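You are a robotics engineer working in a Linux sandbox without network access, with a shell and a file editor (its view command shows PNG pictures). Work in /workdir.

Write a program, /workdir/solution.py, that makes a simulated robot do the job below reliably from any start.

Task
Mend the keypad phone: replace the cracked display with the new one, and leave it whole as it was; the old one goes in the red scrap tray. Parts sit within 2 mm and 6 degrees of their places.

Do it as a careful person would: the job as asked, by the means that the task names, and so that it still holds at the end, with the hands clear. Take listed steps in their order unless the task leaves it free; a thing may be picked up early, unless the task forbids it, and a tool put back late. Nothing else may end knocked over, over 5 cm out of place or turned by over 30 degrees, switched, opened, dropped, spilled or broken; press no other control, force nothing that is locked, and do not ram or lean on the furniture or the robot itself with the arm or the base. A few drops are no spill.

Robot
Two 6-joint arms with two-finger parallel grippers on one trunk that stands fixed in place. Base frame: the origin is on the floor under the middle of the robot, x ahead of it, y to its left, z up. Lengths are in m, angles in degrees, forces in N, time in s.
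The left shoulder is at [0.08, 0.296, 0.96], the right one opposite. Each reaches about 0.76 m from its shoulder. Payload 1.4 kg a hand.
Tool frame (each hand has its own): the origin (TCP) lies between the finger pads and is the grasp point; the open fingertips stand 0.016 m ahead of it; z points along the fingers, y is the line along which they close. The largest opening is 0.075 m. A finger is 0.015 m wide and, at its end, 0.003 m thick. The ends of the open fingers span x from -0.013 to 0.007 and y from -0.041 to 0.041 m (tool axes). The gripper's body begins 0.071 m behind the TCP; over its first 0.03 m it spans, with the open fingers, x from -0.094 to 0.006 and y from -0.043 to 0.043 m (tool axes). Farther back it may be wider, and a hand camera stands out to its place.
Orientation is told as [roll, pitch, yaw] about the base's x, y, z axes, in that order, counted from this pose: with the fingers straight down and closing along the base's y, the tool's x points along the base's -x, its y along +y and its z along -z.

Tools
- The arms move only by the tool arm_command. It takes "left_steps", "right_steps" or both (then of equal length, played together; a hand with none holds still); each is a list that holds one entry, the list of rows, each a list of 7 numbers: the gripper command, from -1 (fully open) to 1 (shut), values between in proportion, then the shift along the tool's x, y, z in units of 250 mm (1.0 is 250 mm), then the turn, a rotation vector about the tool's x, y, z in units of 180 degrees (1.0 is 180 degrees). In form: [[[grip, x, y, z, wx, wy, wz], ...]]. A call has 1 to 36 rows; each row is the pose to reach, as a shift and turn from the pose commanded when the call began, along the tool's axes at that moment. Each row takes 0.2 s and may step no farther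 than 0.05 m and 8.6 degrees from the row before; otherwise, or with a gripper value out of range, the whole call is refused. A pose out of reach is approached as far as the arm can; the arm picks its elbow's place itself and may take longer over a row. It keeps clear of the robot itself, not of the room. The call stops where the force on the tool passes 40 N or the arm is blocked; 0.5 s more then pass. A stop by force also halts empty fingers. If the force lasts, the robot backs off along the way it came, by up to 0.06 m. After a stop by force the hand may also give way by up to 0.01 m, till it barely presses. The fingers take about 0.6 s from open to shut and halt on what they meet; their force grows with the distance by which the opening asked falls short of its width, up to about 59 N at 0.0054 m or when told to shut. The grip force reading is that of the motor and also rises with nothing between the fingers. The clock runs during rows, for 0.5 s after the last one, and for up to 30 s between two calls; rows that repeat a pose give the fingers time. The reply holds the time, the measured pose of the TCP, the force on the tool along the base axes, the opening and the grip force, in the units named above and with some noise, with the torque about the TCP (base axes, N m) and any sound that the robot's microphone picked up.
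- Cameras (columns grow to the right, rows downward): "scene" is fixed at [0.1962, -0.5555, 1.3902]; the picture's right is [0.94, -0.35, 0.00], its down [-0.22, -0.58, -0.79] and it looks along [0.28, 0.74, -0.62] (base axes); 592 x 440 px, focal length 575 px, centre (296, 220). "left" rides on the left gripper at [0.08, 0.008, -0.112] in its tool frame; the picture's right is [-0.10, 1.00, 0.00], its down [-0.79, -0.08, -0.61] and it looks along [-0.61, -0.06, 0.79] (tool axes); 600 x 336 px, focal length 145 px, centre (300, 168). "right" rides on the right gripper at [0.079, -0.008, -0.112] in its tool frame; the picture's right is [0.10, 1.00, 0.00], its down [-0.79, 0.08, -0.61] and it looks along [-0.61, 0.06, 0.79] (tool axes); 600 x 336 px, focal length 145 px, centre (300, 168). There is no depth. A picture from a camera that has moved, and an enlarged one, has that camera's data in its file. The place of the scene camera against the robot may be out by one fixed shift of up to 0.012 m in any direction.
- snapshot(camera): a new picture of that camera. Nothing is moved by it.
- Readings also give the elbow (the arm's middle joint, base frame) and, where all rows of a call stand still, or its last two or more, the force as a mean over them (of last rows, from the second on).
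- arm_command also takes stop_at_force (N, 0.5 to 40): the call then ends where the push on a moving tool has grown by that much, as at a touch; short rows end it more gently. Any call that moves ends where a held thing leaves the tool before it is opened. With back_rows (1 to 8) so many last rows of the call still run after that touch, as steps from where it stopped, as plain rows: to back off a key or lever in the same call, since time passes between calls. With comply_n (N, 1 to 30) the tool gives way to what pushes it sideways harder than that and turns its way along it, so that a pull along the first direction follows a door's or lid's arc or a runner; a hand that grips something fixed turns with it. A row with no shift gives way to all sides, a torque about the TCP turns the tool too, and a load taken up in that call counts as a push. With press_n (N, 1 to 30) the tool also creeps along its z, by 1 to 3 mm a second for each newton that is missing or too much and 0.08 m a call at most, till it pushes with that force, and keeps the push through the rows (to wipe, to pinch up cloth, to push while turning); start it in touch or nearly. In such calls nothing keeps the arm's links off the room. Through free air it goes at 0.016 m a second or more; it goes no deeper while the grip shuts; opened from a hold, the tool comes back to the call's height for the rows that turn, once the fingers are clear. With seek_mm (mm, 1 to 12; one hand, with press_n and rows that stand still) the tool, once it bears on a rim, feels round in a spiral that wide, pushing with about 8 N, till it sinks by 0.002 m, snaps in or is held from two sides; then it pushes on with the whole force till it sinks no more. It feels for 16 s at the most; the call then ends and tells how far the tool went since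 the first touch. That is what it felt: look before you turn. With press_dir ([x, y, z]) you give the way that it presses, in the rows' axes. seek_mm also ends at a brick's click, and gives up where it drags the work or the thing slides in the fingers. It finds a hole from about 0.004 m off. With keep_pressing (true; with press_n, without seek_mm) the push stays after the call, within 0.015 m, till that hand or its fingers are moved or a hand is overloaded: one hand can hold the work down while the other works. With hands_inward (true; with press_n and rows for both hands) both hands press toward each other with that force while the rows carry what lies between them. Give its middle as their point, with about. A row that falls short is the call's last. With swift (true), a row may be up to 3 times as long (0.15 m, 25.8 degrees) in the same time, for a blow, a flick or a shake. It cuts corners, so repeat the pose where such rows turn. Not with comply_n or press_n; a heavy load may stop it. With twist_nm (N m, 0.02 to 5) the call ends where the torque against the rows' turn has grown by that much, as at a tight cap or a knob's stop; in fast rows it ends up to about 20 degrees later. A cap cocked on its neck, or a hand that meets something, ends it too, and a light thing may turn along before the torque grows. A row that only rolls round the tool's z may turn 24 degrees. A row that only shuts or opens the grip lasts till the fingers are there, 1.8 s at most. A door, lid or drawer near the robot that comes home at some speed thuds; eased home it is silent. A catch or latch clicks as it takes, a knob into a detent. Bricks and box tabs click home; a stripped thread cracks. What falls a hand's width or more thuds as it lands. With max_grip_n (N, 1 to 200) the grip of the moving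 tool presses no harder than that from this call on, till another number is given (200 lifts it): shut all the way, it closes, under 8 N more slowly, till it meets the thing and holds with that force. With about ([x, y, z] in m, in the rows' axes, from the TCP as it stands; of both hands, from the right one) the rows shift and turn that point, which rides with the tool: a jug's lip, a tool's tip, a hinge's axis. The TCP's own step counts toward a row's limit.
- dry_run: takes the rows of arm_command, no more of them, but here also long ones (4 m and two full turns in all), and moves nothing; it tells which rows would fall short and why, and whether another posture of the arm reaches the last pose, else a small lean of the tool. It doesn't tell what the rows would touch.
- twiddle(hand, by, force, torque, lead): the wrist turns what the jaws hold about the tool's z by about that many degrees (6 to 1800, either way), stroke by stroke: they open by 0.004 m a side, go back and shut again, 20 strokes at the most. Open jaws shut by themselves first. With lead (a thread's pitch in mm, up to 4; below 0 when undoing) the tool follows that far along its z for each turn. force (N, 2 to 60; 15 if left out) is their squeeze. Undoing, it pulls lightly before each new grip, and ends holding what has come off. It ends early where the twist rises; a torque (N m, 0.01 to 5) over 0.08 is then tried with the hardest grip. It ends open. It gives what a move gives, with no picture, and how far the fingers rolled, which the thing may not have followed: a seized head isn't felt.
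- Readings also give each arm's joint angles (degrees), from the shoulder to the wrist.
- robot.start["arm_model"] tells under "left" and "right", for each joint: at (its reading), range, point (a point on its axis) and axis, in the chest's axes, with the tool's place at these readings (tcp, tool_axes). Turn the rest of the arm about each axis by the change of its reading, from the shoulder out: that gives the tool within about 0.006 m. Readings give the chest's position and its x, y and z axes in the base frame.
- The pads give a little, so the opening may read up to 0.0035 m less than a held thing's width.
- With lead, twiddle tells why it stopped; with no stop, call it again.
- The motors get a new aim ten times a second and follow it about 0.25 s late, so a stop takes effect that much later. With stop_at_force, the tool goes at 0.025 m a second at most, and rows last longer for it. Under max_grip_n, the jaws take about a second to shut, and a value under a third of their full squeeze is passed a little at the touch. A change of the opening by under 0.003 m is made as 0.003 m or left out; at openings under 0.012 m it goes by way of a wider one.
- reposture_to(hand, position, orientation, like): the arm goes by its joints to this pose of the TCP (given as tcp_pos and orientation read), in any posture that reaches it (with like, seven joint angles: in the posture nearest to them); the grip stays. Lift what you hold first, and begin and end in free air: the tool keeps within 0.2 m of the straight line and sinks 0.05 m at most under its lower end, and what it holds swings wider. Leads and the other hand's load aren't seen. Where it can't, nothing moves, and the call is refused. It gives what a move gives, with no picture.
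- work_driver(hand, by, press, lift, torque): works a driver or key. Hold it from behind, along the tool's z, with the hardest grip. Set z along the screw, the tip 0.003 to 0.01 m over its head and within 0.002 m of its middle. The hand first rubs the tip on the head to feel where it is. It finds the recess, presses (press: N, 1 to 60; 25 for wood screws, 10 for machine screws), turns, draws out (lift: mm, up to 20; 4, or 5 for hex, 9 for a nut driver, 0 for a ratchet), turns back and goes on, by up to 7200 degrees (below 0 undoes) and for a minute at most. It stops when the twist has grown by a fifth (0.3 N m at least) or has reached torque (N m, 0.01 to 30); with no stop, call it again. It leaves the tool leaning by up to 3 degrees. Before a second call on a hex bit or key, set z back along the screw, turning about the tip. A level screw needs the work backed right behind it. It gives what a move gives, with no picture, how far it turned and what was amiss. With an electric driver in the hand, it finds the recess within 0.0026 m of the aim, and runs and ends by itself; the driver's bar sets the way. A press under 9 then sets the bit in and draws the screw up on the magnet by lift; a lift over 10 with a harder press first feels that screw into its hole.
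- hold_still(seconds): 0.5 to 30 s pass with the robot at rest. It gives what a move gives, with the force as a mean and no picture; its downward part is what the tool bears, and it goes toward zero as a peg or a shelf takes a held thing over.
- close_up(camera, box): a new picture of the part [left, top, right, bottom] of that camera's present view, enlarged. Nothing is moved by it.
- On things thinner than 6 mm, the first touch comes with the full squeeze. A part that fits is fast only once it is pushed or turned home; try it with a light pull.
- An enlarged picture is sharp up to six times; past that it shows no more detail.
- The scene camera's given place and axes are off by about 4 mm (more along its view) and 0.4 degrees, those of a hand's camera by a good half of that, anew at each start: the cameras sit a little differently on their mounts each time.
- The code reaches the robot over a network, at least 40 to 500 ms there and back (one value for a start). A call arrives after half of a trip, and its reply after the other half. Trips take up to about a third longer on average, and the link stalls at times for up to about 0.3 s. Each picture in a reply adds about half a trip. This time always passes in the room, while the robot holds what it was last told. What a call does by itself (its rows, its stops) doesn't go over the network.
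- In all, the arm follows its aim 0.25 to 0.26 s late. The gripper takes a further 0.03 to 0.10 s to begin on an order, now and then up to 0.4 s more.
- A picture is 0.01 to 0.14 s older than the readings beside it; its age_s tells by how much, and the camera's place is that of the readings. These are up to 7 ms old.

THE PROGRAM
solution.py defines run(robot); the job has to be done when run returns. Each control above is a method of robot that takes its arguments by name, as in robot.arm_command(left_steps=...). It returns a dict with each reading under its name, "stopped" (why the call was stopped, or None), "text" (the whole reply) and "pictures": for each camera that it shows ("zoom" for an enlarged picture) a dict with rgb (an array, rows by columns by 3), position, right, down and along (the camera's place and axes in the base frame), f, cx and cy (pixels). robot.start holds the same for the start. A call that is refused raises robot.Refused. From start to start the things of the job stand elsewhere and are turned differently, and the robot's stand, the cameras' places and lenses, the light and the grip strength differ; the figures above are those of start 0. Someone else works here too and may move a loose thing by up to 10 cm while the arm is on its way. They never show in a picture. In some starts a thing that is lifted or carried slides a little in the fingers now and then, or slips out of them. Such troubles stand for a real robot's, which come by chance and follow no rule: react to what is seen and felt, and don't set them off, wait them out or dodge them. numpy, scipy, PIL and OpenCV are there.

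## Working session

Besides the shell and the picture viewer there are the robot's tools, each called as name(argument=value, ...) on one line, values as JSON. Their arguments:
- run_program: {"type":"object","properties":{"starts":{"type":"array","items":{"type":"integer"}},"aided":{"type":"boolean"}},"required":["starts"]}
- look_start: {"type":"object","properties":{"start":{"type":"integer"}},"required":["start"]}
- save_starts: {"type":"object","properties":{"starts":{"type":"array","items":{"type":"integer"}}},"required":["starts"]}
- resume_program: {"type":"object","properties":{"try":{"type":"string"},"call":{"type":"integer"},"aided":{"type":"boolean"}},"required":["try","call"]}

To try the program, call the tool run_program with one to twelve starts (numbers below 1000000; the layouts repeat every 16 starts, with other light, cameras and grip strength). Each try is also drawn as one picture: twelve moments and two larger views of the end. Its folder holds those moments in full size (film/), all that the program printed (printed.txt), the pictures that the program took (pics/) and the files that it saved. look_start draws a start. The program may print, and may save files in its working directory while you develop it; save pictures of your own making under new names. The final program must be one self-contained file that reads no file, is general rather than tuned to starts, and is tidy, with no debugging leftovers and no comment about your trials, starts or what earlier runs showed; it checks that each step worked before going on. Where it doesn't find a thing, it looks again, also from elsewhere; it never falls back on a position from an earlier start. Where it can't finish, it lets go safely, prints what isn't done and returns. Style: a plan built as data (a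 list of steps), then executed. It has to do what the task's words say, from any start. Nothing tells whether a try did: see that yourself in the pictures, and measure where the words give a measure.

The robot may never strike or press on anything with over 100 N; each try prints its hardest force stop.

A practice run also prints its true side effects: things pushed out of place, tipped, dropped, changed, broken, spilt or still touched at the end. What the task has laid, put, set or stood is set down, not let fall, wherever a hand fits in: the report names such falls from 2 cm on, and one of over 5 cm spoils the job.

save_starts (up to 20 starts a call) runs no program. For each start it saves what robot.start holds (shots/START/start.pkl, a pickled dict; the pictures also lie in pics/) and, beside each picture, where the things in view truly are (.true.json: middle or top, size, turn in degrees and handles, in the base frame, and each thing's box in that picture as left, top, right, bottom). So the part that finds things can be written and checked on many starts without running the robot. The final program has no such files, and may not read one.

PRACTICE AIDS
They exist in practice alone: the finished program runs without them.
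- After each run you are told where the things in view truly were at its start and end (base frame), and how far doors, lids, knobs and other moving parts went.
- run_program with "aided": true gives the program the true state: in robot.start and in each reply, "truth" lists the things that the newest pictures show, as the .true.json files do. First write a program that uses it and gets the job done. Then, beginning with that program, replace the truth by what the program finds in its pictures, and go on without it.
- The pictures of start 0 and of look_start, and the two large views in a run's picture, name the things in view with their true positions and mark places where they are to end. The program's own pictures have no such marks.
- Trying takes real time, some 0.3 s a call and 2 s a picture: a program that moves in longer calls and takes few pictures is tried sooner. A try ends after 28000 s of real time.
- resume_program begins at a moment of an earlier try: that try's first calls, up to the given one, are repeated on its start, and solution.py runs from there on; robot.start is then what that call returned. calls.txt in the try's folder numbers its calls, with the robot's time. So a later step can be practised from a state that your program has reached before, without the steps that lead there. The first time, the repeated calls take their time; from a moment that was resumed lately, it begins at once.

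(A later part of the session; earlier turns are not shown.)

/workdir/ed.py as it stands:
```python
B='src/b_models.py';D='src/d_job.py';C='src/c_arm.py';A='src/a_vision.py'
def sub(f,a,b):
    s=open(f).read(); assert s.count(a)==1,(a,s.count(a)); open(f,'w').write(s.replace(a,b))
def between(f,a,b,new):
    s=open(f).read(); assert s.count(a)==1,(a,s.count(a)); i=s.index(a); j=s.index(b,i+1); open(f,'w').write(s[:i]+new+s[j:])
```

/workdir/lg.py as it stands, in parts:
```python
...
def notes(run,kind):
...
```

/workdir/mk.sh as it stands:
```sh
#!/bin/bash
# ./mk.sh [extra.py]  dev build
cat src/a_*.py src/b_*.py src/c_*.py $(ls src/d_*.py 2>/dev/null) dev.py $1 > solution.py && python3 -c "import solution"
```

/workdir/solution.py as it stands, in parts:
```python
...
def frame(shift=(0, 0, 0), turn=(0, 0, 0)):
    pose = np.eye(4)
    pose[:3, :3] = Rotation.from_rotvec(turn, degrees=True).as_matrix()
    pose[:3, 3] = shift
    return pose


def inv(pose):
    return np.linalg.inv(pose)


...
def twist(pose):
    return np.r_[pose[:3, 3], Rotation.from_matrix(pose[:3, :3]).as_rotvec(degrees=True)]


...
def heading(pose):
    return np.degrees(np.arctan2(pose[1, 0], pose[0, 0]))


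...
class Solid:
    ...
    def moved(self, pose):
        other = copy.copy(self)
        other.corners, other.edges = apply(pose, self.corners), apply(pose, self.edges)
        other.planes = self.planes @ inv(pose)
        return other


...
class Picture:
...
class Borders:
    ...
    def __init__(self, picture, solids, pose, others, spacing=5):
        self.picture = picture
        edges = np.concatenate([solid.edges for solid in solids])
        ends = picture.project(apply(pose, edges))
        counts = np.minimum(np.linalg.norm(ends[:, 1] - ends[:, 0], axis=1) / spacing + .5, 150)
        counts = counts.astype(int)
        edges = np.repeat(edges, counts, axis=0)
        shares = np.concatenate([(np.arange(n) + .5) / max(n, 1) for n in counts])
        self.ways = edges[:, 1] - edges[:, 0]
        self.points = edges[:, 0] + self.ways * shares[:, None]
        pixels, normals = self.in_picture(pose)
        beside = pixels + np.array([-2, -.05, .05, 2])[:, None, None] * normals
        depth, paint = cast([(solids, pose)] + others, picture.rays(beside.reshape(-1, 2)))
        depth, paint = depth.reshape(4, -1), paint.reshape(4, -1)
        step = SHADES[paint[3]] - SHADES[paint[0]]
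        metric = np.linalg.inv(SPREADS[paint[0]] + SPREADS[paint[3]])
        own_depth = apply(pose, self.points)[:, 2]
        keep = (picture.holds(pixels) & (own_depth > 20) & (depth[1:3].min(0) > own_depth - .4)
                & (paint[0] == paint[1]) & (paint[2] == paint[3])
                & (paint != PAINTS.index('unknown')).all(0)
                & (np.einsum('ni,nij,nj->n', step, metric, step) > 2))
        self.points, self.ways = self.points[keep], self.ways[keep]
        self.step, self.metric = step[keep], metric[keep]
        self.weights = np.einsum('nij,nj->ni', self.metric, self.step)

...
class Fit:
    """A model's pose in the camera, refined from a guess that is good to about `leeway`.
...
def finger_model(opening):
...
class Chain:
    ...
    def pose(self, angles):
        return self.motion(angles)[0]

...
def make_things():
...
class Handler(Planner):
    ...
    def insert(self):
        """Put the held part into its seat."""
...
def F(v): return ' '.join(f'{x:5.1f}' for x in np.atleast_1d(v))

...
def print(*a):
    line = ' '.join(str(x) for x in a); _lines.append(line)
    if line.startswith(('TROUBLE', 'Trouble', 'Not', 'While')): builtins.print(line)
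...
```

View /workdir/m.png

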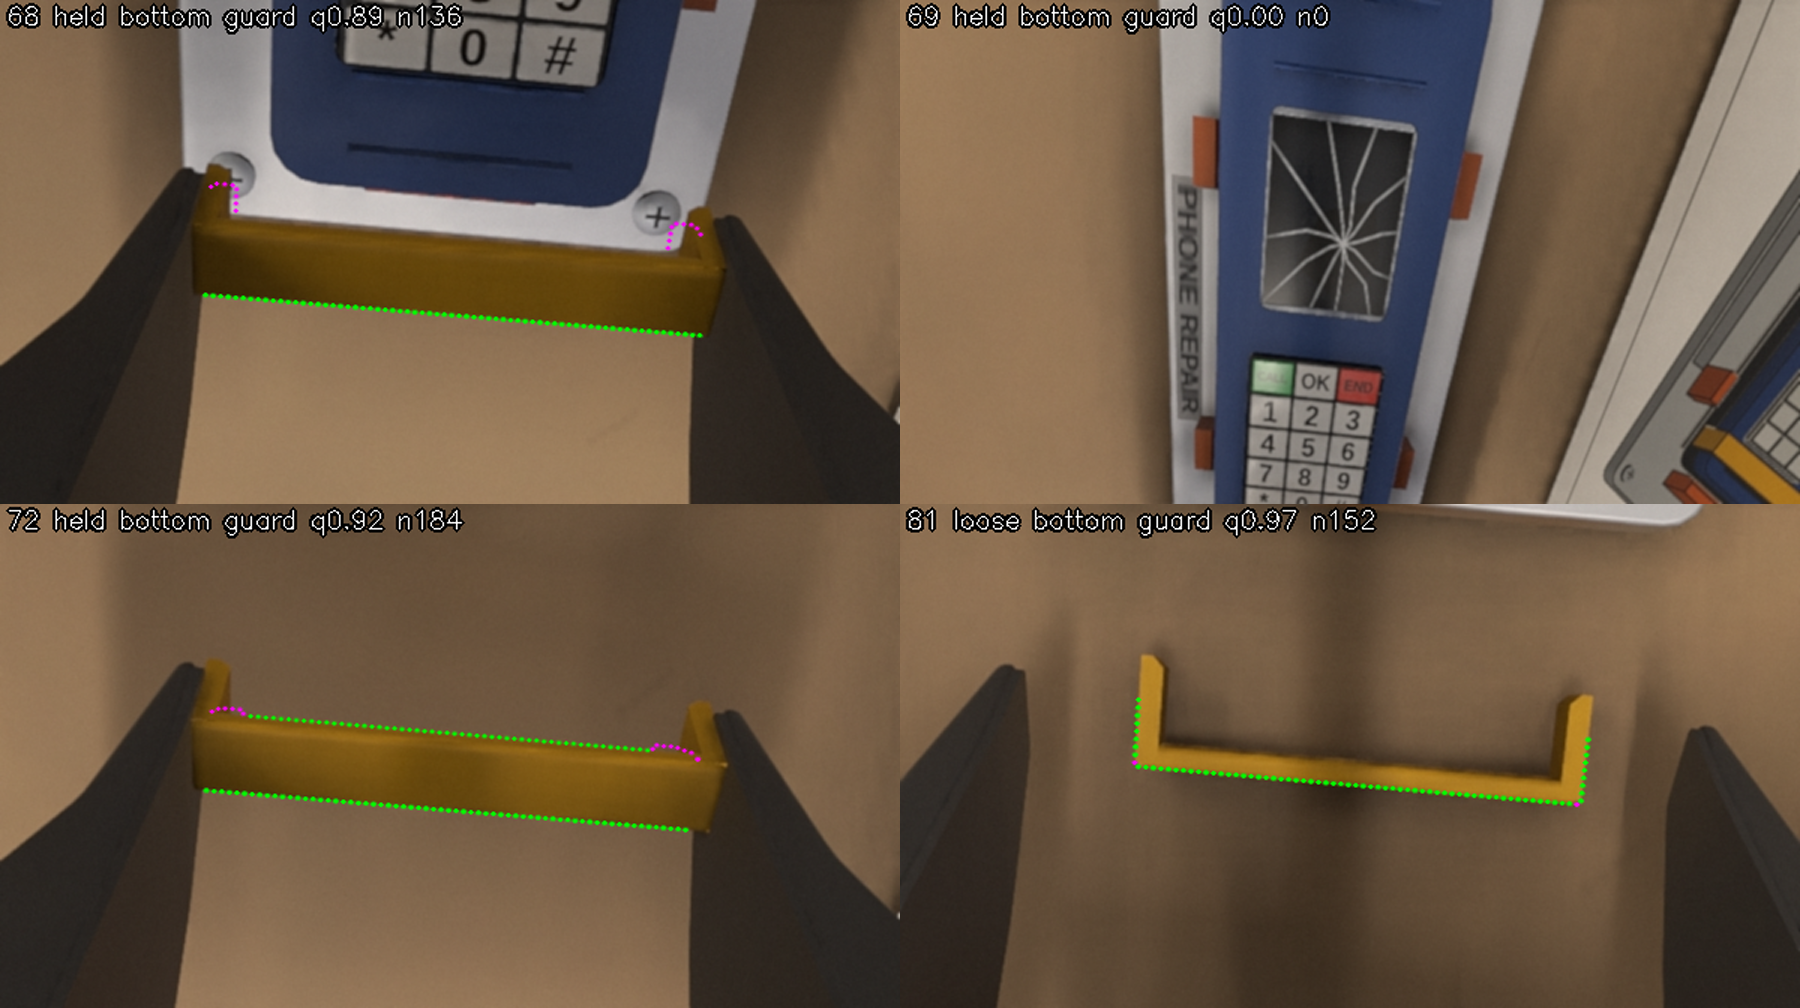

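```bash
cd /workdir && cat > t31.py <<'E'
from solution import *
from builtins import print
from lg import *
import glob, pickle
out=[]
for run in sorted(glob.glob('runs/0[456]*')):
    if run[5:8] not in ('048','049','052','063','067'): continue
    for n in notes(run[5:], 'fit'):
        if not n[2].startswith('held'): continue
        d = twist(inv(n[4]) @ n[3]['pose'])
        out.append((run[5:], n[0], n[2][5:], d, n[3]['quality'], n[3]['count']))
        if (np.abs(d[:3]).max() > 2 or abs(d[4]) > 5) and n[3]['quality'] > .45: print(run[5:], n[0], n[2][5:], F(d[[0,2,4]]), round(n[3]['quality'],2), n[3]['count'])
import collections
for name in sorted(set(o[2] for o in out)):
    q=np.array([o[4] for o in out if o[2]==name]); print(name, len(q), np.percentile(q,[1,5,25,50]), (q<.45).sum())
n=[n for n in notes('067_start189','fit') if n[0]==81][0]
print(F(twist(inv(n[5]['view'])@n[3]['pose'])), F(twist(inv(n[5]['view'])@n[4])), F(twist(inv(n[5]['view']))))
E
python3 t31.py
```

```text
048_start105 133 keypad   2.1  -2.0  -4.0 0.75 123
048_start114 122 keypad   2.4  -1.9  -6.2 0.69 127
048_start114 125 keypad  -2.0   1.9   5.6 0.73 423
048_start117 99 cover  -0.6  -3.7  -0.0 0.81 220
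049_start119 131 keypad   1.9  -0.9  -5.8 0.78 131
049_start156 469 cover  -0.1  -3.0   0.3 0.94 301
052_start135 161 retainer  -0.2  -2.4  -0.6 0.98 180
052_start136 459 top guard  -1.4  -1.9  20.5 0.74 135
052_start136 523 top guard  -4.9   3.0   2.5 0.77 97
052_start136 546 top guard  -1.1  -2.5  20.6 0.76 123
052_start136 549 top guard   5.5  -3.1  -4.0 0.77 47
052_start136 585 top guard   3.1  -0.6 -13.4 0.71 128
052_start136 608 top guard   2.2  -6.3  18.2 0.75 123
052_start136 656 top guard   0.8   1.0 -11.4 0.78 136
052_start136 680 top guard  -2.4  -0.7  21.6 0.75 134
052_start136 773 top guard  -0.1  -2.5  19.6 0.78 122
052_start136 846 top guard   3.1  -0.6 -13.3 0.8 136
052_start136 871 top guard   3.2  -8.2  17.4 0.71 115
052_start136 880 top guard   3.2  -0.5 -13.9 0.84 63
052_start136 882 top guard   1.9  -4.0   8.7 0.73 60
052_start136 884 top guard  -3.3   2.2   5.2 0.77 61
052_start136 895 top guard   0.9   1.2 -11.2 0.79 56
052_start136 897 top guard  -2.5   0.6  10.6 0.79 65
052_start136 902 top guard   3.6  -2.1  -4.1 0.77 62
052_start136 910 top guard  -2.4   1.6   2.7 0.82 60
052_start136 921 top guard   0.9   1.1 -11.3 0.9 64
052_start136 927 top guard   2.1  -3.5   7.0 0.76 59
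052_start136 936 top guard   5.6  -3.0  -7.2 0.77 61
052_start136 939 top guard   3.3  -2.8  -3.1 0.81 85
052_start136 945 top guard   2.6  -2.7  -1.6 0.73 80
052_start136 951 top guard   4.8  -4.5  -4.3 0.85 79
052_start136 967 top guard   2.0  -2.4  -0.6 0.78 63
052_start136 1013 top guard   0.8  -4.8  18.6 0.78 124
052_start136 1016 top guard   3.5  -2.0  -3.2 0.77 60
052_start136 1050 top guard   2.7  -0.5 -10.4 0.94 67
052_start136 1056 top guard  -3.1   1.3  11.2 0.6 75
052_start136 1079 top guard  -3.0  -0.1  22.1 0.77 136
052_start136 1186 top guard   0.8  -4.8  18.7 0.78 119
052_start136 1243 top guard   5.1  -2.1 -12.5 0.73 128
063_start162 72 bottom guard   3.0   0.1 -13.3 0.85 146
063_start162 75 bottom guard  -1.7  -1.0  11.8 0.94 209
063_start166 383 cover   0.0  -2.5   0.5 0.88 266
067_start188 458 cover  -0.0  -3.6   0.0 0.84 320
067_start189 68 bottom guard   4.7  -3.2 -12.3 0.89 136
067_start189 72 bottom guard   6.1  -7.1 -14.8 0.92 184
bottom guard 551 [0.   0.84 0.94 0.96] 18
cover 663 [0.79 0.82 0.88 0.91] 0
cracked display 248 [0.78 0.86 0.94 0.97] 0
keypad 591 [0.69 0.74 0.78 0.82] 0
new display 429 [0.73 0.86 0.94 0.96] 0
retainer 621 [0.55 0.75 0.87 0.93] 0
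top guard 804 [0.   0.75 0.87 0.95] 16
117.5  -1.1  -4.1  -0.2   0.0  -0.4 119.2  -1.7  -0.0  -0.0   0.0  -0.4 109.5  -9.1 178.3 118.5 128.3  12.6
```

```bash
cd /workdir && cp solution.py old/sol_min.py && python3 - <<'E'
from ed import *
sub(A, "(depth[1:3].min(0) > own_depth - .4)", "(depth[1:3].max(0) > own_depth - .4)")
sub(A, "np.arctan2(pose[1, 0], pose[0, 0]))", "np.arctan2(-pose[0, 1], pose[1, 1]))")
E
./mk.sh; cat > t32.py <<'E'
import sys; sys.path.insert(0,'old')
import sol_min as O, solution as N
from lg import *
import glob, itertools, collections
from solution import F, twist, inv, frame
def scene(M,T,st,without):
    sc=[(M.TABLE, st['view']@frame((0,0,-10))),(M.finger_model(st['width']),inv(st['eye']))]
    for k,p in st['poses'].items():
        if p is not None and k not in without: sc.append((T[k].solids, inv(st['eye'])@st['grasp'] if k==st['held'] else st['view']@p))
    return sc
if __name__=='__main__':
    TT={M:M.make_things() for M in(O,N)}; R=collections.defaultdict(list)
    for run in sorted(glob.glob('runs/067_*'))[::2]+['runs/067_start189']:
        for n in notes(run[5:],'fit')[::3]:
            kind=n[2].split()[0]
            if kind not in('jig','held','loose','home') or len(n)<6: continue
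            st=n[5];P=N.Picture(n[1]);res=[]
            for M in(O,N):
                T=TT[M];name=n[2][len(kind)+1:]
                if kind=='jig':
                    names=[k for k in st['seated'] if k!=st['held']];solids=[s.moved(T[k].seat) for k in names for s in T[k].solids]
                else: names=[name];solids=T[name].squeezed if kind=='held' else T[name].solids
                res.append(M.Fit(P,solids,n[3]['pose'],scene(M,T,st,names),(1.5,.4,1.5,.4,2,.4) if kind=='held' else (3,3,3,1.5,1.5,1.5),(3,2,2)))
            R[n[2]].append([res[1].quality-res[0].quality,res[1].count/max(1,res[0].count),np.abs(twist(inv(res[0].pose)@res[1].pose)[:3]).max()])
    for k,v in sorted(R.items()):
        v=np.array(v);print(k.ljust(22),len(v),'dq %.3f %.3f %.3f'%(v[:,0].min(),v[:,0].mean(),v[:,0].max()),'count x%.2f %.2f'%(v[:,1].mean(),v[:,1].max()),'shift %.2f'%v[:,2].max())
    n=[n for n in notes('067_start189','fit') if n[0]==81][0]
    f=N.Fit(N.Picture(n[1]),TT[N]['bottom guard'].solids,n[3]['pose'],scene(N,TT[N],n[5],['bottom guard']),(5,5,3,1.5,1.5,5));print(f.quality,f.count)
E
python3 t32.py
```

```text
held bottom guard      25 dq -0.014 0.006 0.053 count x1.20 2.23 shift 0.03
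held cover             20 dq -0.006 -0.000 0.012 count x1.02 1.07 shift 0.04
held cracked display   15 dq 0.000 0.000 0.001 count x1.00 1.02 shift 0.02
held keypad            26 dq 0.000 0.000 0.000 count x1.00 1.00 shift 0.00
held new display       20 dq 0.000 0.001 0.005 count x1.01 1.01 shift 0.01
held retainer          17 dq -0.009 -0.001 0.003 count x1.01 1.02 shift 0.02
held top guard         21 dq 0.000 0.001 0.015 count x1.08 1.87 shift 0.02
home bottom guard      4 dq 0.000 0.000 0.000 count x1.00 1.00 shift 0.00
home cover             6 dq -0.008 0.016 0.095 count x1.05 1.41 shift 0.24
home retainer          2 dq 0.000 0.000 0.000 count x1.00 1.00 shift 0.00
home top guard         5 dq 0.000 0.000 0.000 count x1.00 1.01 shift 0.02
jig                    227 dq -0.039 -0.001 0.020 count x1.00 1.19 shift 0.40
loose board            4 dq -0.010 -0.003 0.000 count x1.01 1.06 shift 0.05
loose bottom guard     17 dq -0.201 -0.021 0.040 count x0.93 1.75 shift 0.02
loose cover            9 dq -0.001 0.002 0.005 count x1.04 1.08 shift 0.07
loose cracked display  12 dq 0.000 0.000 0.000 count x0.92 1.00 shift 0.00
loose keypad           9 dq 0.000 0.000 0.000 count x1.00 1.00 shift 0.00
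loose new display      9 dq 0.000 0.000 0.000 count x1.00 1.00 shift 0.00
loose retainer         11 dq 0.000 0.000 0.000 count x1.00 1.00 shift 0.00
loose top guard        11 dq 0.000 0.000 0.000 count x1.00 1.00 shift 0.00
loose tray             5 dq 0.000 0.000 0.000 count x1.00 1.00 shift 0.00
0.7037037037037037 152
```

```bash
cd /workdir && cat final.sh && grep -n "other.count" -B25 -A12 src/*.py | head -120; wc -l src/*.py
```

```text
#!/bin/bash
# final build: sources without the dev lines
cat src/a_*.py src/b_*.py src/c_*.py src/d_*.py | grep -v '#dev$' | python3 -c "
import sys,re
s=sys.stdin.read()
s=re.sub(r'\n{3,}(?=    )','\n\n',s); s=re.sub(r'\n{4,}','\n\n\n',s)
sys.stdout.write(s)" > solution.py && python3 -c "import solution" && wc -l solution.py
src/d_job.py-323-        self.quality = fit.quality  #dev
src/d_job.py-324-        print('   askew', F(gap(thing.seat, inv(view) @ fit.pose)), round(fit.quality, 2), round(level.quality, 2))  #dev
src/d_job.py-325-        if fit.quality < thing.likeness or fit.count < 30:
src/d_job.py-326-            return False
src/d_job.py-327-        thing.pose, thing.askew = inv(view) @ fit.pose, True
src/d_job.py-328-        floor = thing.seat[2, 3] if len(starts) > 1 else 0
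src/d_job.py-329-        ray = thing.pose[:3, 3] - inv(view)[:3, 3]
src/d_job.py-330-        thing.pose[:3, 3] += ray / ray[2] * max(0, floor - thing.pose[2, 3])
src/d_job.py-331-        if fit is level and not thing.snaps and np.abs(gap(thing.seat, thing.pose)).max() < .8:
src/d_job.py-332-            thing.pose, thing.askew = thing.seat, False
src/d_job.py-333-        return True
src/d_job.py-334-
src/d_job.py-335-    def see_held(self, picture):
src/d_job.py-336-        """Follow the held thing in the fingers, where it may slide and rock."""
src/d_job.py-337-        arm, thing = self.arm, self.held
src/d_job.py-338-        thing.pose = arm.tool() @ self.grasp
src/d_job.py-339-        if thing.pose[2, 2] < .9:       # held on edge, its pitch does not show
src/d_job.py-340-            return
src/d_job.py-341-        others, leeway = self.scene(thing), (1.5, .4, 1.5, .4, 2, .4)
src/d_job.py-342-        fit = Fit(picture, thing.squeezed, inv(arm.eye) @ self.grasp, others, leeway)
src/d_job.py-343-        if fit.quality < .72:
src/d_job.py-344-            print('    held wide', round(fit.quality, 2))  #dev
src/d_job.py-345-            for x, z, pitch in itertools.product((-5, 0, 5), (0, 3), (-12, 0, 12)):
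src/d_job.py-346-                guess = inv(arm.eye) @ frame((x, 0, z)) @ self.grasp @ frame(turn=(0, pitch, 0))
src/d_job.py-347-                other = Fit(picture, thing.squeezed, guess, others, (3, .4, 3, .4, 6, .4), FAIR_REACH)
src/d_job.py:348:                if other.quality > fit.quality + .05 and other.count > .8 * fit.count:
src/d_job.py-349-                    fit = other
src/d_job.py-350-        self.robot.note('fit', 'held ' + thing.name, fit, inv(arm.eye) @ self.grasp, self.state())  #dev
src/d_job.py-351-        self.hquality = fit.quality  #dev
src/d_job.py-352-        if fit.quality > .45:
src/d_job.py-353-            self.grasp = arm.eye @ fit.pose
src/d_job.py-354-            thing.pose = arm.tool() @ self.grasp
src/d_job.py-355-
src/d_job.py-356-    def inspect_held(self):
src/d_job.py-357-        """A close look at the held thing alone."""
src/d_job.py-358-        before = self.grasp  #dev
src/d_job.py-359-        picture = self.arm.look(apply(self.arm.tool() @ self.grasp, 1.2 * self.held.corners), (3, 6))
src/d_job.py-360-        self.see_held(picture)
  359 src/a_vision.py
  104 src/b_models.py
  236 src/c_arm.py
 1024 src/d_job.py
 1723 total
```

```bash
cd /workdir && cat src/d_job.py | sed -n 1,520p
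```

```text
# ---------------------------------------------------------------- the workbench

TABLE_HEIGHTS = (740, 700, 780)     # where the table top is looked for, in the base frame
CLEAR = 49                          # above this height nothing on the bench is in the way
CRUISE = 65                         # the bench is crossed at this height, since a moving arm sags
LOWEST = 30                         # the body of a hand stays this high above the table
BEHIND = 70                         # behind this line the leaflet stands and leans back
FAIR_REACH = (12, 8, 5, 3, 2, 2)            # pixels, for a fit from a fair guess
WIDE_REACH = (12, 12, 8, 8, 5, 3, 2, 2)     # and from a poor one
SLANTS = [[(0, 0, 10), (0, 0, 21), (0, 0, 32)],     # pitch, roll and height of a dropped part
          [(90, 0, 19), (0, 90, 19), (45, 0, 19), (0, 45, 19), (180, 0, 6), (180, 0, 28)]]
DETOUR = 20                         # the strain that is worth putting a part down on its way


class Thing:
    """A thing on the bench. Its origin is in the middle of its underside.

    seat: its place in the phone; hold: how far above its underside the fingertips take it;
    rim: how far above the seat it meets the phone; snaps: whether it is a push fit;
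    give: its width in the fingers as a share of its own; rests: the heights at which it may lie;
    twofold: whether it looks the same turned round; likeness: the poorest fit that counts as seeing it.
    """

    def __init__(self, name, solids, seat=None, width=0, hold=0, rim=0, squeeze=30,
                 snaps=False, give=1, rests=(0,), twofold=False, likeness=.6):
        self.name, self.hold, self.rim, self.squeeze = name, hold, rim, squeeze
        self.snaps, self.give, self.rests, self.twofold = snaps, give, rests, twofold
        self.likeness = likeness
        self.seat = self.pose = None if seat is None else frame(seat)
        self.shape(solids, width)
        self.askew = False          # whether it has fallen, and may lie anyhow or on other things
        self.turned = False         # whether its axes are swapped
        self.refusals = 0           # how often it would not go into its seat
        self.shunned = []           # the ways to hold it that were blocked

    def shape(self, solids, width):
        self.solids, self.corners, self.width = solids, corners(solids), width
        self.squeezed = [solid.moved(np.diag([1, self.give, 1, 1])) for solid in solids]
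        self.opening = min(WIDE_OPEN, width + 18)
        self.half_length, self.height = self.corners[:, 0].max(), self.corners[:, 2].max()
        self.slender = self.height > self.half_length

    def turn(self):
        """Swap its axes, so that the fingers take it by its other pair of sides."""
        quarter = flat(0, 0, 0, -90 if self.turned else 90)
        longer = np.ptp(self.corners[:, 0]) - np.ptp(self.corners[:, 1])
        self.shape([solid.moved(inv(quarter)) for solid in self.solids], self.width + longer)
        self.seat, self.pose, self.turned = self.seat @ quarter, self.pose @ quarter, not self.turned

    def turn_over(self):
        """Take its face for its underside from now on."""
        over = frame((0, 0, self.height), (0, 180, 0))
        self.shape([solid.moved(over) for solid in self.solids], self.width)
        self.pose = self.pose @ over

    @property
    def seated(self):
        return self.seat is not None and self.pose is self.seat

    def surface(self):
        """Points all over the box round it."""
        low, high = self.corners.min(0), self.corners.max(0)
        return np.array(list(itertools.product(*map(np.linspace, low, high, (25, 25, 2)))))

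    def touches(self, points, margin):
        """Whether any of these points is within a margin of the box round it."""
        points = apply(inv(self.pose), points)
        low, high = self.corners.min(0) - margin, self.corners.max(0) + margin
        return ((points > low) & (points < high)).all(1).any()

    def tipped(self, pitch):
        """Its pose when it touches the table at a pitch."""
        pose = frame(turn=(0, pitch, 0))
        return raised(pose, -apply(pose, self.corners)[:, 2].min())

    def footprint(self, pose):
        """The box of the table that it and the fingers round it take up."""
        x, y = np.abs(self.corners[:, :2]).max(0)
        if self.width:
            x, y = max(x, 20), self.opening / 2 + 6
        points = apply(pose, np.array([[s * x, t * y, 0] for s in BOTH for t in BOTH]))
        return np.array([points[:, 0].min(), points[:, 0].max(), points[:, 1].min(), points[:, 1].max()])


def make_things():
    guard = dict(width=58, hold=4, rim=11.5, snaps=True, twofold=True, likeness=.77)
    display = dict(seat=(-24, 0, 29), width=33, rim=2, squeeze=20, twofold=True)
    things = [
        Thing('jig', jig_model(), (0, 0, 0)),
        Thing('body', body_model(), (0, 0, 20.6)),
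        Thing('cracked display', display_model(), hold=3.6, **display),
        Thing('new display', display_model(), hold=2.8, rests=(13, 0, 3), **display),
        Thing('retainer', retainer_model(), (-24, 0, 29), width=39, hold=2.8, rim=5, snaps=True),
        Thing('keypad', keypad_model(), (25, 0, 30.6), width=34, hold=5, rim=2, squeeze=10, give=.98),
        Thing('cover', cover_model(), (0, 0, 29), width=52, hold=3.2, rim=4, snaps=True),
        Thing('top guard', guard_model(), (-53, 0, 26.6), **guard),
        Thing('bottom guard', guard_model(), (53, 0, 26.6), **guard),
        Thing('tray', tray_model(), twofold=True),
        Thing('board', board_model(), twofold=True)]
    things = {thing.name: thing for thing in things}
    things['new display'].pose = None
    return things


def overlap(a, b, margin):
    return a[0] < b[1] + margin and b[0] < a[1] + margin and a[2] < b[3] + margin and b[2] < a[3] + margin


class Bench:
    """What is known of the things on the table, and how to move clear of them."""

    def __init__(self, robot):
        self.robot = robot
        self.arms = [Arm(robot, 'left'), Arm(robot, 'right')]
        self.things = make_things()
        self.hquality = 0  #dev
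        self.held = None            # the thing in the working hand
        self.grasp = None           # its pose in the tool frame
        self.aboard = []            # the parts that have come out of the jig with it
        self.lost = None            # a thing that is not where it was thought to be
        self.blocked = None         # the points round the jig that are not bare table
        self.spots = {}             # the place kept on the table for each part

    def state(self):  #dev
        return dict(poses={n: t.pose for n, t in self.things.items()}, seated=[n for n, t in self.things.items() if t.seated], held=self.held and self.held.name, grasp=self.grasp, eye=self.arm.eye, width=self.arm.width, view=self.arm.view(), side=self.arm.side)  #dev

    def seated(self):
        return [thing for thing in self.things.values()
                if thing.seated and thing is not self.held and thing not in self.aboard]

    def assembly(self, *things):
        return [solid.moved(thing.seat) for thing in things for solid in thing.solids]

    def scene(self, *without):
        """Everything else that the working camera may see; the table is sunk so as to hide no edge."""
        arm, view = self.arm, self.arm.view()
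        scene = [(TABLE, view @ frame((0, 0, -10))), (finger_model(arm.width), inv(arm.eye))]
        for thing in self.things.values():
            if thing.pose is not None and thing not in without:
                pose = view @ thing.pose
                if thing is self.held or thing in self.aboard:
                    pose = inv(arm.eye) @ self.grasp @ inv(self.held.seat) @ thing.seat
                scene.append((thing.solids, pose))
        return scene

    def headroom(self, points, *without):
        """How far these points are above whatever is under them."""
        view = inv(frame(np.r_[points[:, :2].mean(0), 5000], (180, 0, 0)))
        seen = apply(view, points)
        scene = [(thing.solids, view @ thing.pose) for thing in self.things.values()
                 if thing.pose is not None and thing not in without]
        return cast(scene + [(TABLE, view)], seen / seen[:, 2:])[0] - seen[:, 2]

    def at_rest(self, thing):
        """The exact pose of a part that seems to lie on the bare table, or else None."""
        lying = thing.tipped(90 * quarters(thing.pose))
        spot = thing.pose @ inv(lying)
        rest = flat(*spot[:2, 3], 0, heading(spot)) @ lying
        seen, resting = apply(thing.pose, thing.surface()), apply(rest, thing.surface())
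        near = np.abs(seen - resting)[:, 2].max() < 6
        return rest if near and self.headroom(resting, thing).min() > -.5 else None

    def is_twin(self, thing, pose):
        """Whether another part, which might be taken for this one, is known to be there."""
        return any(other is not thing and other.pose is not None and other.width and thing.width
                   and np.linalg.norm(gap(pose, other.pose)[:2]) < 12 for other in self.things.values())

    def in_tray(self, thing):
        inside = apply(inv(self.things['tray'].pose) @ thing.pose, thing.corners)
        return thing is not self.held and (np.abs(inside) < (56, 46, 22)).all()

    def is_free(self, thing, spot, margin):
        """Whether there is room at a spot of the table for a part and the fingers."""
        taken = [other.footprint(other.pose) for other in self.things.values()
                 if other is not thing and other.pose is not None]
        taken += [self.things[name].footprint(kept) for name, kept in self.spots.items()
                  if name != thing.name]
        box = thing.footprint(spot)
        if any(overlap(box, other, margin) for other in taken):
            return False
        return ((self.blocked > box[::2]) & (self.blocked < box[1::2])).all(1).sum() < 12

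    def checked(self, stopped):
        """Make sure that a move has ended well, with the part still in the fingers."""
        thing = self.held
        if thing is not None and self.arm.width < thing.width - 4.5:
            thing.pose, thing.askew = self.arm.tool() @ self.grasp, True
            self.held, self.aboard, self.lost = None, [], thing
            raise Trouble('the %s slipped out of the fingers' % thing.name)
        if stopped:
            raise Trouble('the arm was stopped')

    def above(self, pose):
        """This pose of the tool, raised if need be till the hand and its load are at cruising height."""
        load = TIPS[:3, 3] if self.held is None else apply(self.grasp, self.held.corners)
        return raised(pose, max(0, CRUISE - apply(pose, np.vstack([HAND, load]))[:, 2].min()))

    def travel(self, goal, opening=None):
        """Go to a pose, clear of everything on the bench."""
        arm, here = self.arm, self.arm.tool()
        way = [self.above(here), self.above(goal), goal]
        for pose, last, pace in zip(way, [here] + way, (15, 30, 15)):
            if np.abs(gap(last, pose)).max() > 3:
                self.checked(arm.move(pose, pace))
            if opening is not None:
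                arm.opening = opening

    def rest(self, arm):
        """Take an arm out of the way, to its own side."""
        if (arm.tool() @ TIPS)[2, 3] < CRUISE + 10:
            arm.move(raised(arm.tool(), 40))
        shoulder = arm.chain.points[0]
        arm.move(arm.base() @ hand_pose((270, shoulder[1] * 1.2, 930)))


# ---------------------------------------------------------------- looking

class Lookout(Bench):
    """Finds and measures things with the working hand's camera."""

    def snapshot(self):
        return Picture(self.robot.snapshot(camera=self.arm.side)['pictures'][self.arm.side])

    def gaze_at(self, point, distance, aside=0):
        """Bring the camera to look at a point from the arm's side of it."""
        arm = self.arm
        out = point[:2] - arm.shoulder()
        turn = np.degrees(np.arctan2(out[1], out[0])) + aside
        for tilt in range(0, 50, 5):
            pose = hand_pose((0, 0, 0), turn, tilt)
            ray = (frame(turn=(0, 0, turn)) @ frame(turn=(0, -15 - tilt, 0)))[:3, 2]
            pose[:3, 3] += point + distance * ray - (pose @ arm.eye)[:3, 3]
            angles = arm.angles_for(pose)
            if angles is not None and angles[2] > 50:
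                self.travel(pose, None if self.held else WIDE_OPEN)
                return True
        return False

    def calibrate(self):
        """Find the camera's place on the hand from the open fingers."""
        arm = self.arm
        picture = arm.look(apply(arm.tool(), np.array([[7, -45, 18], [7, 45, 18], [0, 0, -15]])), (5, 5))
        fingers, ahead, fits = finger_model(arm.width), frame((0, 0, 150)), []
        for back in range(-10, 11, 5):
            facing = inv(ahead) @ frame((0, 0, back)) @ inv(arm.eye)
            guess = align(picture, [solid.moved(facing) for solid in fingers], ahead, BACKDROP, 7) @ facing
            fits.append(Fit(picture, fingers, guess, BACKDROP, (3, 3, 3, .1, .1, .1), (12, 12, 8, 5, 3, 2)))
        fit = max(fits, key=lambda fit: fit.quality)
        self.robot.note('fit', 'fingers', fit, inv(arm.eye))  #dev
        print('  eye', F(twist(inv(fit.pose))), round(fit.quality, 2))  #dev
        if fit.quality > .6:
            arm.eye = inv(fit.pose)
        return fit.quality > .6

    def see_jig(self, picture, span=0, least=.6):
        """Correct the working arm by the jig and the parts seated in it. Tells if they were seen."""
        things = self.seated()
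        solids, others, guess = self.assembly(*things), self.scene(*things), self.arm.view()
        if span:
            guess = align(picture, solids, guess, others, span, 6)
            fit = Fit(picture, solids, guess, others, (20, 20, 20, 5, 5, 5), WIDE_REACH)
        else:
            fit = Fit(picture, solids, guess, others, (3, 3, 3, 1.5, 1.5, 1.5))
        self.robot.note('fit', 'jig', fit, self.arm.view(), self.state())  #dev
        self.quality = fit.quality  #dev
        seen = fit.quality > least and fit.count > 60
        if seen:
            self.arm.correct(fit, np.eye(4))
        return seen or (not span and self.see_jig(picture, 15))

    def take_bearings(self):
        """Calibrate the working arm's camera and place by a look at the jig."""
        arm = self.arm
        for aside in (0, 30, -30):
            if self.gaze_at(np.array([0, -40 * (aside != 0), 30]), 230, aside):
                arm.calibrated = arm.calibrated or self.calibrate()
                picture = arm.look(1.2 * self.things['jig'].corners)
                if self.see_jig(picture, 30) and self.see_jig(picture) and arm.calibrated:
                    return
        raise Trouble('the hand camera could not make out the jig')

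    def see_loose(self, thing, guess, span, turn):
        """Look near a guessed pose for a thing that lies flat. If it is there, note where."""
        arm, lying = self.arm, thing.tipped(90 * quarters(guess))
        solids, guess = [solid.moved(lying) for solid in thing.solids], guess @ inv(lying)
        margin = np.array([[s * span, t * span, 0] for s in BOTH for t in BOTH])
        picture = arm.look(apply(guess, (corners(solids) + margin[:, None]).reshape(-1, 3)), (1.8, 6))
        others = self.scene(thing)
        fits = []
        for yaw in np.arange(min(0, 15 - turn), max(1, turn), 30):
            start = arm.view() @ guess @ flat(0, 0, 0, yaw)
            pose = align(picture, solids, start, others, span, min(turn, 15))
            fits.append(Fit(picture, solids, pose, others, (5, 5, 3, 1.5, 1.5, 5), FAIR_REACH))
        fit = max(fits, key=lambda fit: fit.quality * fit.count)
        self.robot.note('fit', 'loose ' + thing.name, fit, arm.view() @ guess, self.state())  #dev
        found = inv(arm.view()) @ fit.pose
        self.quality = fit.quality  #dev
        alike = fit.quality > (.5 if quarters(lying) else thing.likeness) and fit.count >= 40
        if not alike or found[2, 2] < .99 or abs(gap(guess, found)[2]) > 8:
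            print('    not seen', thing.name, round(fit.quality, 2), fit.count, F(gap(guess, found)))  #dev
            return False
        thing.pose = arm.correct(fit, flat(*found[:2, 3], guess[2, 3], heading(found)), loose=True) @ lying
        return True

    def see_askew(self, thing):
        """Measure how a part lies on others. One that needs no push may prove to be seated."""
        arm, guess, thing.pose = self.arm, thing.pose, thing.pose.copy()
        picture = arm.look(apply(guess, 1.1 * thing.corners), (2.6, 4.5))
        if np.linalg.norm(guess[:2, 3]) < 90:
            self.see_jig(picture)
        view, others = arm.view(), self.scene(thing)
        level = Fit(picture, thing.solids, view @ thing.seat, others, (1, 1, .05, .05, .05, 1))
        starts = [view @ guess] + [level.pose] * bool(np.abs(gap(guess, thing.seat)).max() < 6)
        fits = [Fit(picture, thing.solids, start, others, (2, 2, 2, 3, 3, 2)) for start in starts]
        if max(fit.quality for fit in fits) < thing.likeness + .1:
            start = align(picture, thing.solids, view @ guess, others, 12, 15)
            fits.append(Fit(picture, thing.solids, start, others, (4, 4, 4, 8, 8, 8), WIDE_REACH))
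        fit = max(fits, key=lambda fit: fit.quality)
        if len(starts) > 1 and level.quality > fit.quality - .07:
            fit = level
        self.robot.note('fit', 'askew ' + thing.name, fit, view @ guess, self.state())  #dev
        self.quality = fit.quality  #dev
        print('   askew', F(gap(thing.seat, inv(view) @ fit.pose)), round(fit.quality, 2), round(level.quality, 2))  #dev
        if fit.quality < thing.likeness or fit.count < 30:
            return False
        thing.pose, thing.askew = inv(view) @ fit.pose, True
        floor = thing.seat[2, 3] if len(starts) > 1 else 0
        ray = thing.pose[:3, 3] - inv(view)[:3, 3]
        thing.pose[:3, 3] += ray / ray[2] * max(0, floor - thing.pose[2, 3])
        if fit is level and not thing.snaps and np.abs(gap(thing.seat, thing.pose)).max() < .8:
            thing.pose, thing.askew = thing.seat, False
        return True

    def see_held(self, picture):
        """Follow the held thing in the fingers, where it may slide and rock."""
        arm, thing = self.arm, self.held
        thing.pose = arm.tool() @ self.grasp
        if thing.pose[2, 2] < .9:       # held on edge, its pitch does not show
            return
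        others, leeway = self.scene(thing), (1.5, .4, 1.5, .4, 2, .4)
        fit = Fit(picture, thing.squeezed, inv(arm.eye) @ self.grasp, others, leeway)
        if fit.quality < .72:
            print('    held wide', round(fit.quality, 2))  #dev
            for x, z, pitch in itertools.product((-5, 0, 5), (0, 3), (-12, 0, 12)):
                guess = inv(arm.eye) @ frame((x, 0, z)) @ self.grasp @ frame(turn=(0, pitch, 0))
                other = Fit(picture, thing.squeezed, guess, others, (3, .4, 3, .4, 6, .4), FAIR_REACH)
                if other.quality > fit.quality + .05 and other.count > .8 * fit.count:
                    fit = other
        self.robot.note('fit', 'held ' + thing.name, fit, inv(arm.eye) @ self.grasp, self.state())  #dev
        self.hquality = fit.quality  #dev
        if fit.quality > .45:
            self.grasp = arm.eye @ fit.pose
            thing.pose = arm.tool() @ self.grasp

    def inspect_held(self):
        """A close look at the held thing alone."""
        before = self.grasp  #dev
        picture = self.arm.look(apply(self.arm.tool() @ self.grasp, 1.2 * self.held.corners), (3, 6))
        self.see_held(picture)
        print('   held', F(twist(inv(before) @ self.grasp)), round(self.hquality, 2))  #dev

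    def watch_jig(self, place, thing):
        """One look at a part's place on the jig, for the arm's true place and for what it holds."""
        picture = self.arm.look(apply(place, 1.1 * thing.corners), (2.6, 3.2))
        self.see_jig(picture)
        if self.quality < .6: print('    jig not seen', round(self.quality, 2))  #dev
        if self.held:
            self.see_held(picture)

    def watch_seat(self, thing):
        self.watch_jig(thing.seat, thing)

    def check_parted(self):
        """Make sure that the rest of the phone has stayed in the jig, and does not hang on the held part."""
        arm, body = self.arm, self.things['body']
        picture = arm.look(apply(body.seat, 1.1 * body.corners), (2.6, 3.2))
        parts = [thing for thing in self.seated() if thing.name != 'jig']
        hanging = inv(arm.eye) @ self.grasp @ inv(self.held.seat)
        fit = Fit(picture, self.assembly(*parts), hanging, self.scene(*parts), np.ones(6))
        print('   hanging', round(fit.quality, 2), fit.count)  #dev
        if fit.quality > .6 and fit.count > 60:
            self.aboard = parts
            raise Trouble('the phone came out of the jig with the %s' % self.held.name)
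        self.see_jig(picture)
        self.see_held(picture)

    def is_home(self, thing):
        """Whether a close look shows a part in its seat."""
        picture = self.arm.look(apply(thing.seat, 1.1 * thing.corners), (2.6, 4.5))
        self.see_jig(picture)
        view = self.arm.view()
        fit = Fit(picture, thing.solids, view @ thing.seat, self.scene(thing), np.ones(6))
        self.robot.note('fit', 'home ' + thing.name, fit, view @ thing.seat, self.state())  #dev
        print('   home', thing.name, F(gap(thing.seat, inv(view) @ fit.pose)), round(fit.quality, 2), fit.count)  #dev
        return fit.quality > .45 and np.abs(gap(thing.seat, inv(view) @ fit.pose)[:3]).max() < 1.5

    def locate(self, thing):
        """Check that a thing is still where it was last seen."""
        if thing.seated:
            self.watch_seat(thing)
            return
        guess = self.at_rest(thing) if thing.askew else thing.pose
        if guess is not None and (self.see_loose(thing, guess, 8, 5) or self.see_loose(thing, guess, 25, 15)):
            return
        if thing.seat is None or not self.see_askew(thing):
            self.lost = thing
            raise Trouble('the %s was not where it had been' % thing.name)

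    def find_in(self, thing, box, ahead):
        """Look for a thing in a box of the table, level or else askew."""
        picture = self.arm.look(np.array([[x, y, 0] for x in box[:2] for y in box[2:]]), (1, 3))
        turn, places = 90 if thing.twofold else 180, []
        for rest in thing.rests:
            for pose in sightings(picture, self.arm.view(), thing.solids, rest, box,
                                  range(-turn, turn, 10), 'teal' if rest else 'table'):
                if not self.is_twin(thing, pose):
                    if self.see_loose(thing, flat(*pose[:3, 3], ahead), 12, turn):
                        thing.askew = False
                        return True
                    places.append(pose[:2, 3])
        return thing.seat is not None and self.find_askew(thing, places[:3], ahead)

    def find_askew(self, thing, places, ahead):
        """Look round some places for a part that lies on other things or has toppled."""
        square = np.array([[42 * s, 42 * t, 15] for s in BOTH for t in BOTH])
        pictures = [self.arm.look(np.r_[place, 0] + square) for place in places]
        for slants, (place, picture) in itertools.product(SLANTS, zip(places, pictures)):
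            pose = self.likeliest(thing, picture, place, [slants])
            if pose is not None:
                picture = self.arm.look(np.r_[pose[:2, 3], 0] + square)
                pose = self.likeliest(thing, picture, pose[:2, 3], SLANTS)
            if pose is not None:
                if thing.twofold and np.cos(np.radians(heading(pose) - ahead)) < 0:
                    pose = pose @ flat(0, 0, 0, 180)
                thing.pose, thing.askew = pose, True
                if self.at_rest(thing) is not None:
                    thing.pose = self.at_rest(thing)
                return True
        return False

    def likeliest(self, thing, picture, place, kinds):
        """The pose that fits a picture best among those in which a part rests on something, if any."""
        view, others = self.arm.view(), self.scene(thing)
        fits = [fit for slants in kinds for fit in strewn(picture, view, thing.solids, place, slants, others)]
        for fit in sorted(fits, key=lambda fit: -fit.quality * fit.count):
            pose = inv(view) @ fit.pose
            headroom = self.headroom(apply(pose, thing.surface()), thing).min()
            if fit.quality > .6: print('     strewn', F(twist(pose)), round(fit.quality, 2), fit.count, F(headroom))  #dev
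            alike = fit.quality > max(.68, thing.likeness) and fit.count > 35
            if alike and abs(headroom) < 6 and not self.is_twin(thing, pose):
                return pose
        return None

    def search(self, thing, around, radius):
        """Look for a loose thing round a point, from several sides if need be."""
        before, thing.pose = thing.pose, None
        ahead = 0 if before is None else heading(before)
        around = np.r_[around[:2], 0]
        box = np.repeat(around[:2], 2) + radius * np.array([-1, 1, -1, 1])
        close_by = around[:2] + sorted(itertools.product((0, -44, 44), repeat=2), key=np.linalg.norm)
        for aside, distance in ((0, 300), (40, 260), (-40, 260), (0, 380)):
            if self.gaze_at(around, distance, aside):
                self.see_jig(self.arm.look(self.things['jig'].corners))
                fallen = thing.askew and self.find_askew(thing, close_by, ahead)
                if fallen or self.find_in(thing, box, ahead):
                    print('  found', thing.name, F(twist(thing.pose)), thing.askew)  #dev
                    self.lost = None
                    return
        thing.pose = before
        raise Trouble('the %s was not found' % thing.name)

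    def map_table(self):
        """Note which of the table round the jig is bare."""
        bare = False
        for x in (170, 0, -170):
            self.gaze_at(np.array([x, -70, 0]), 320)
            self.see_jig(self.arm.look(self.things['jig'].corners))
            picture = self.snapshot()
            image, points, pixels = from_above(picture, self.arm.view(), (-350, 350, -240, 60), 0, 3)
            image = cv2.GaussianBlur(image, (0, 0), .8)
            near = picture.holds(pixels) & (np.abs(points[..., :2] - [x, -70]).max(2) < 200)
            off = np.abs(image - np.median(image[near], axis=0))
            rough = cv2.morphologyEx(image, cv2.MORPH_GRADIENT, np.ones((3, 3)))
            plain = (near & (off[..., 0] < .7) & (np.hypot(off[..., 1], off[..., 2]) < .14)
                     & (rough < [.07, .035, .035]).all(2))
            _, labels, sizes, _ = cv2.connectedComponentsWithStats(plain.astype(np.uint8), connectivity=4)
            bare = bare | (plain & (sizes[labels, cv2.CC_STAT_AREA] > 800))
            self.robot.note('map', plain, bare, self.arm.view())  #dev
        self.blocked = points[cv2.dilate(bare.astype(np.uint8), np.ones((3, 3))) == 0][:, :2]


# ---------------------------------------------------------------- planning

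class Planner(Lookout):
    """Chooses arms, grasps and places. A way to hold a part is (cost, arm, tool in the part's frame)."""

    def grasps(self, thing):
        """The ways to hold a part from what is now its top: (arm, tool in its frame, cost)."""
        toppled = quarters(thing.pose)
        lying = frame(turn=(0, -90 * toppled, 0))
        extent = apply(inv(lying), thing.corners)
        low, high = extent.min(0), extent.max(0)
        lying = lying @ frame(((low[0] + high[0]) / 2 if toppled else 0, 0, low[2]))
        hold = max(thing.hold, high[2] - low[2] - 12)
        depth = high[2] - low[2] - hold
        for tilt in sorted(range(-30, 46, 5) if toppled else range(-25, 36, 5), key=abs):
            lean = np.radians(tilt)
            tips = np.array([np.tan(lean) * depth / 2, 0, hold + 5.5 * min(.57, abs(np.sin(lean)))])
            for arm in self.arms:
                for turn in (0, 180):
                    tool = lying @ flat(0, 0, 0, turn) @ hand_pose(tips, 0, tilt)
                    cost = abs(tilt) * (.5 if depth > 8 else 1) + 3 * (arm is not self.arm)
                    cost += 15 * sum(np.abs(gap(tool, other)[3:]).max() < 8 for other in thing.shunned)
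                    yield arm, tool, cost

    def strain(self, arm, tool):
        """How ill an arm takes a pose and the way up from it; infinite if it cannot."""
        hand, knuckles = apply(tool, HAND), apply(tool, KNUCKLES)
        low = hand[:, 2].min()
```

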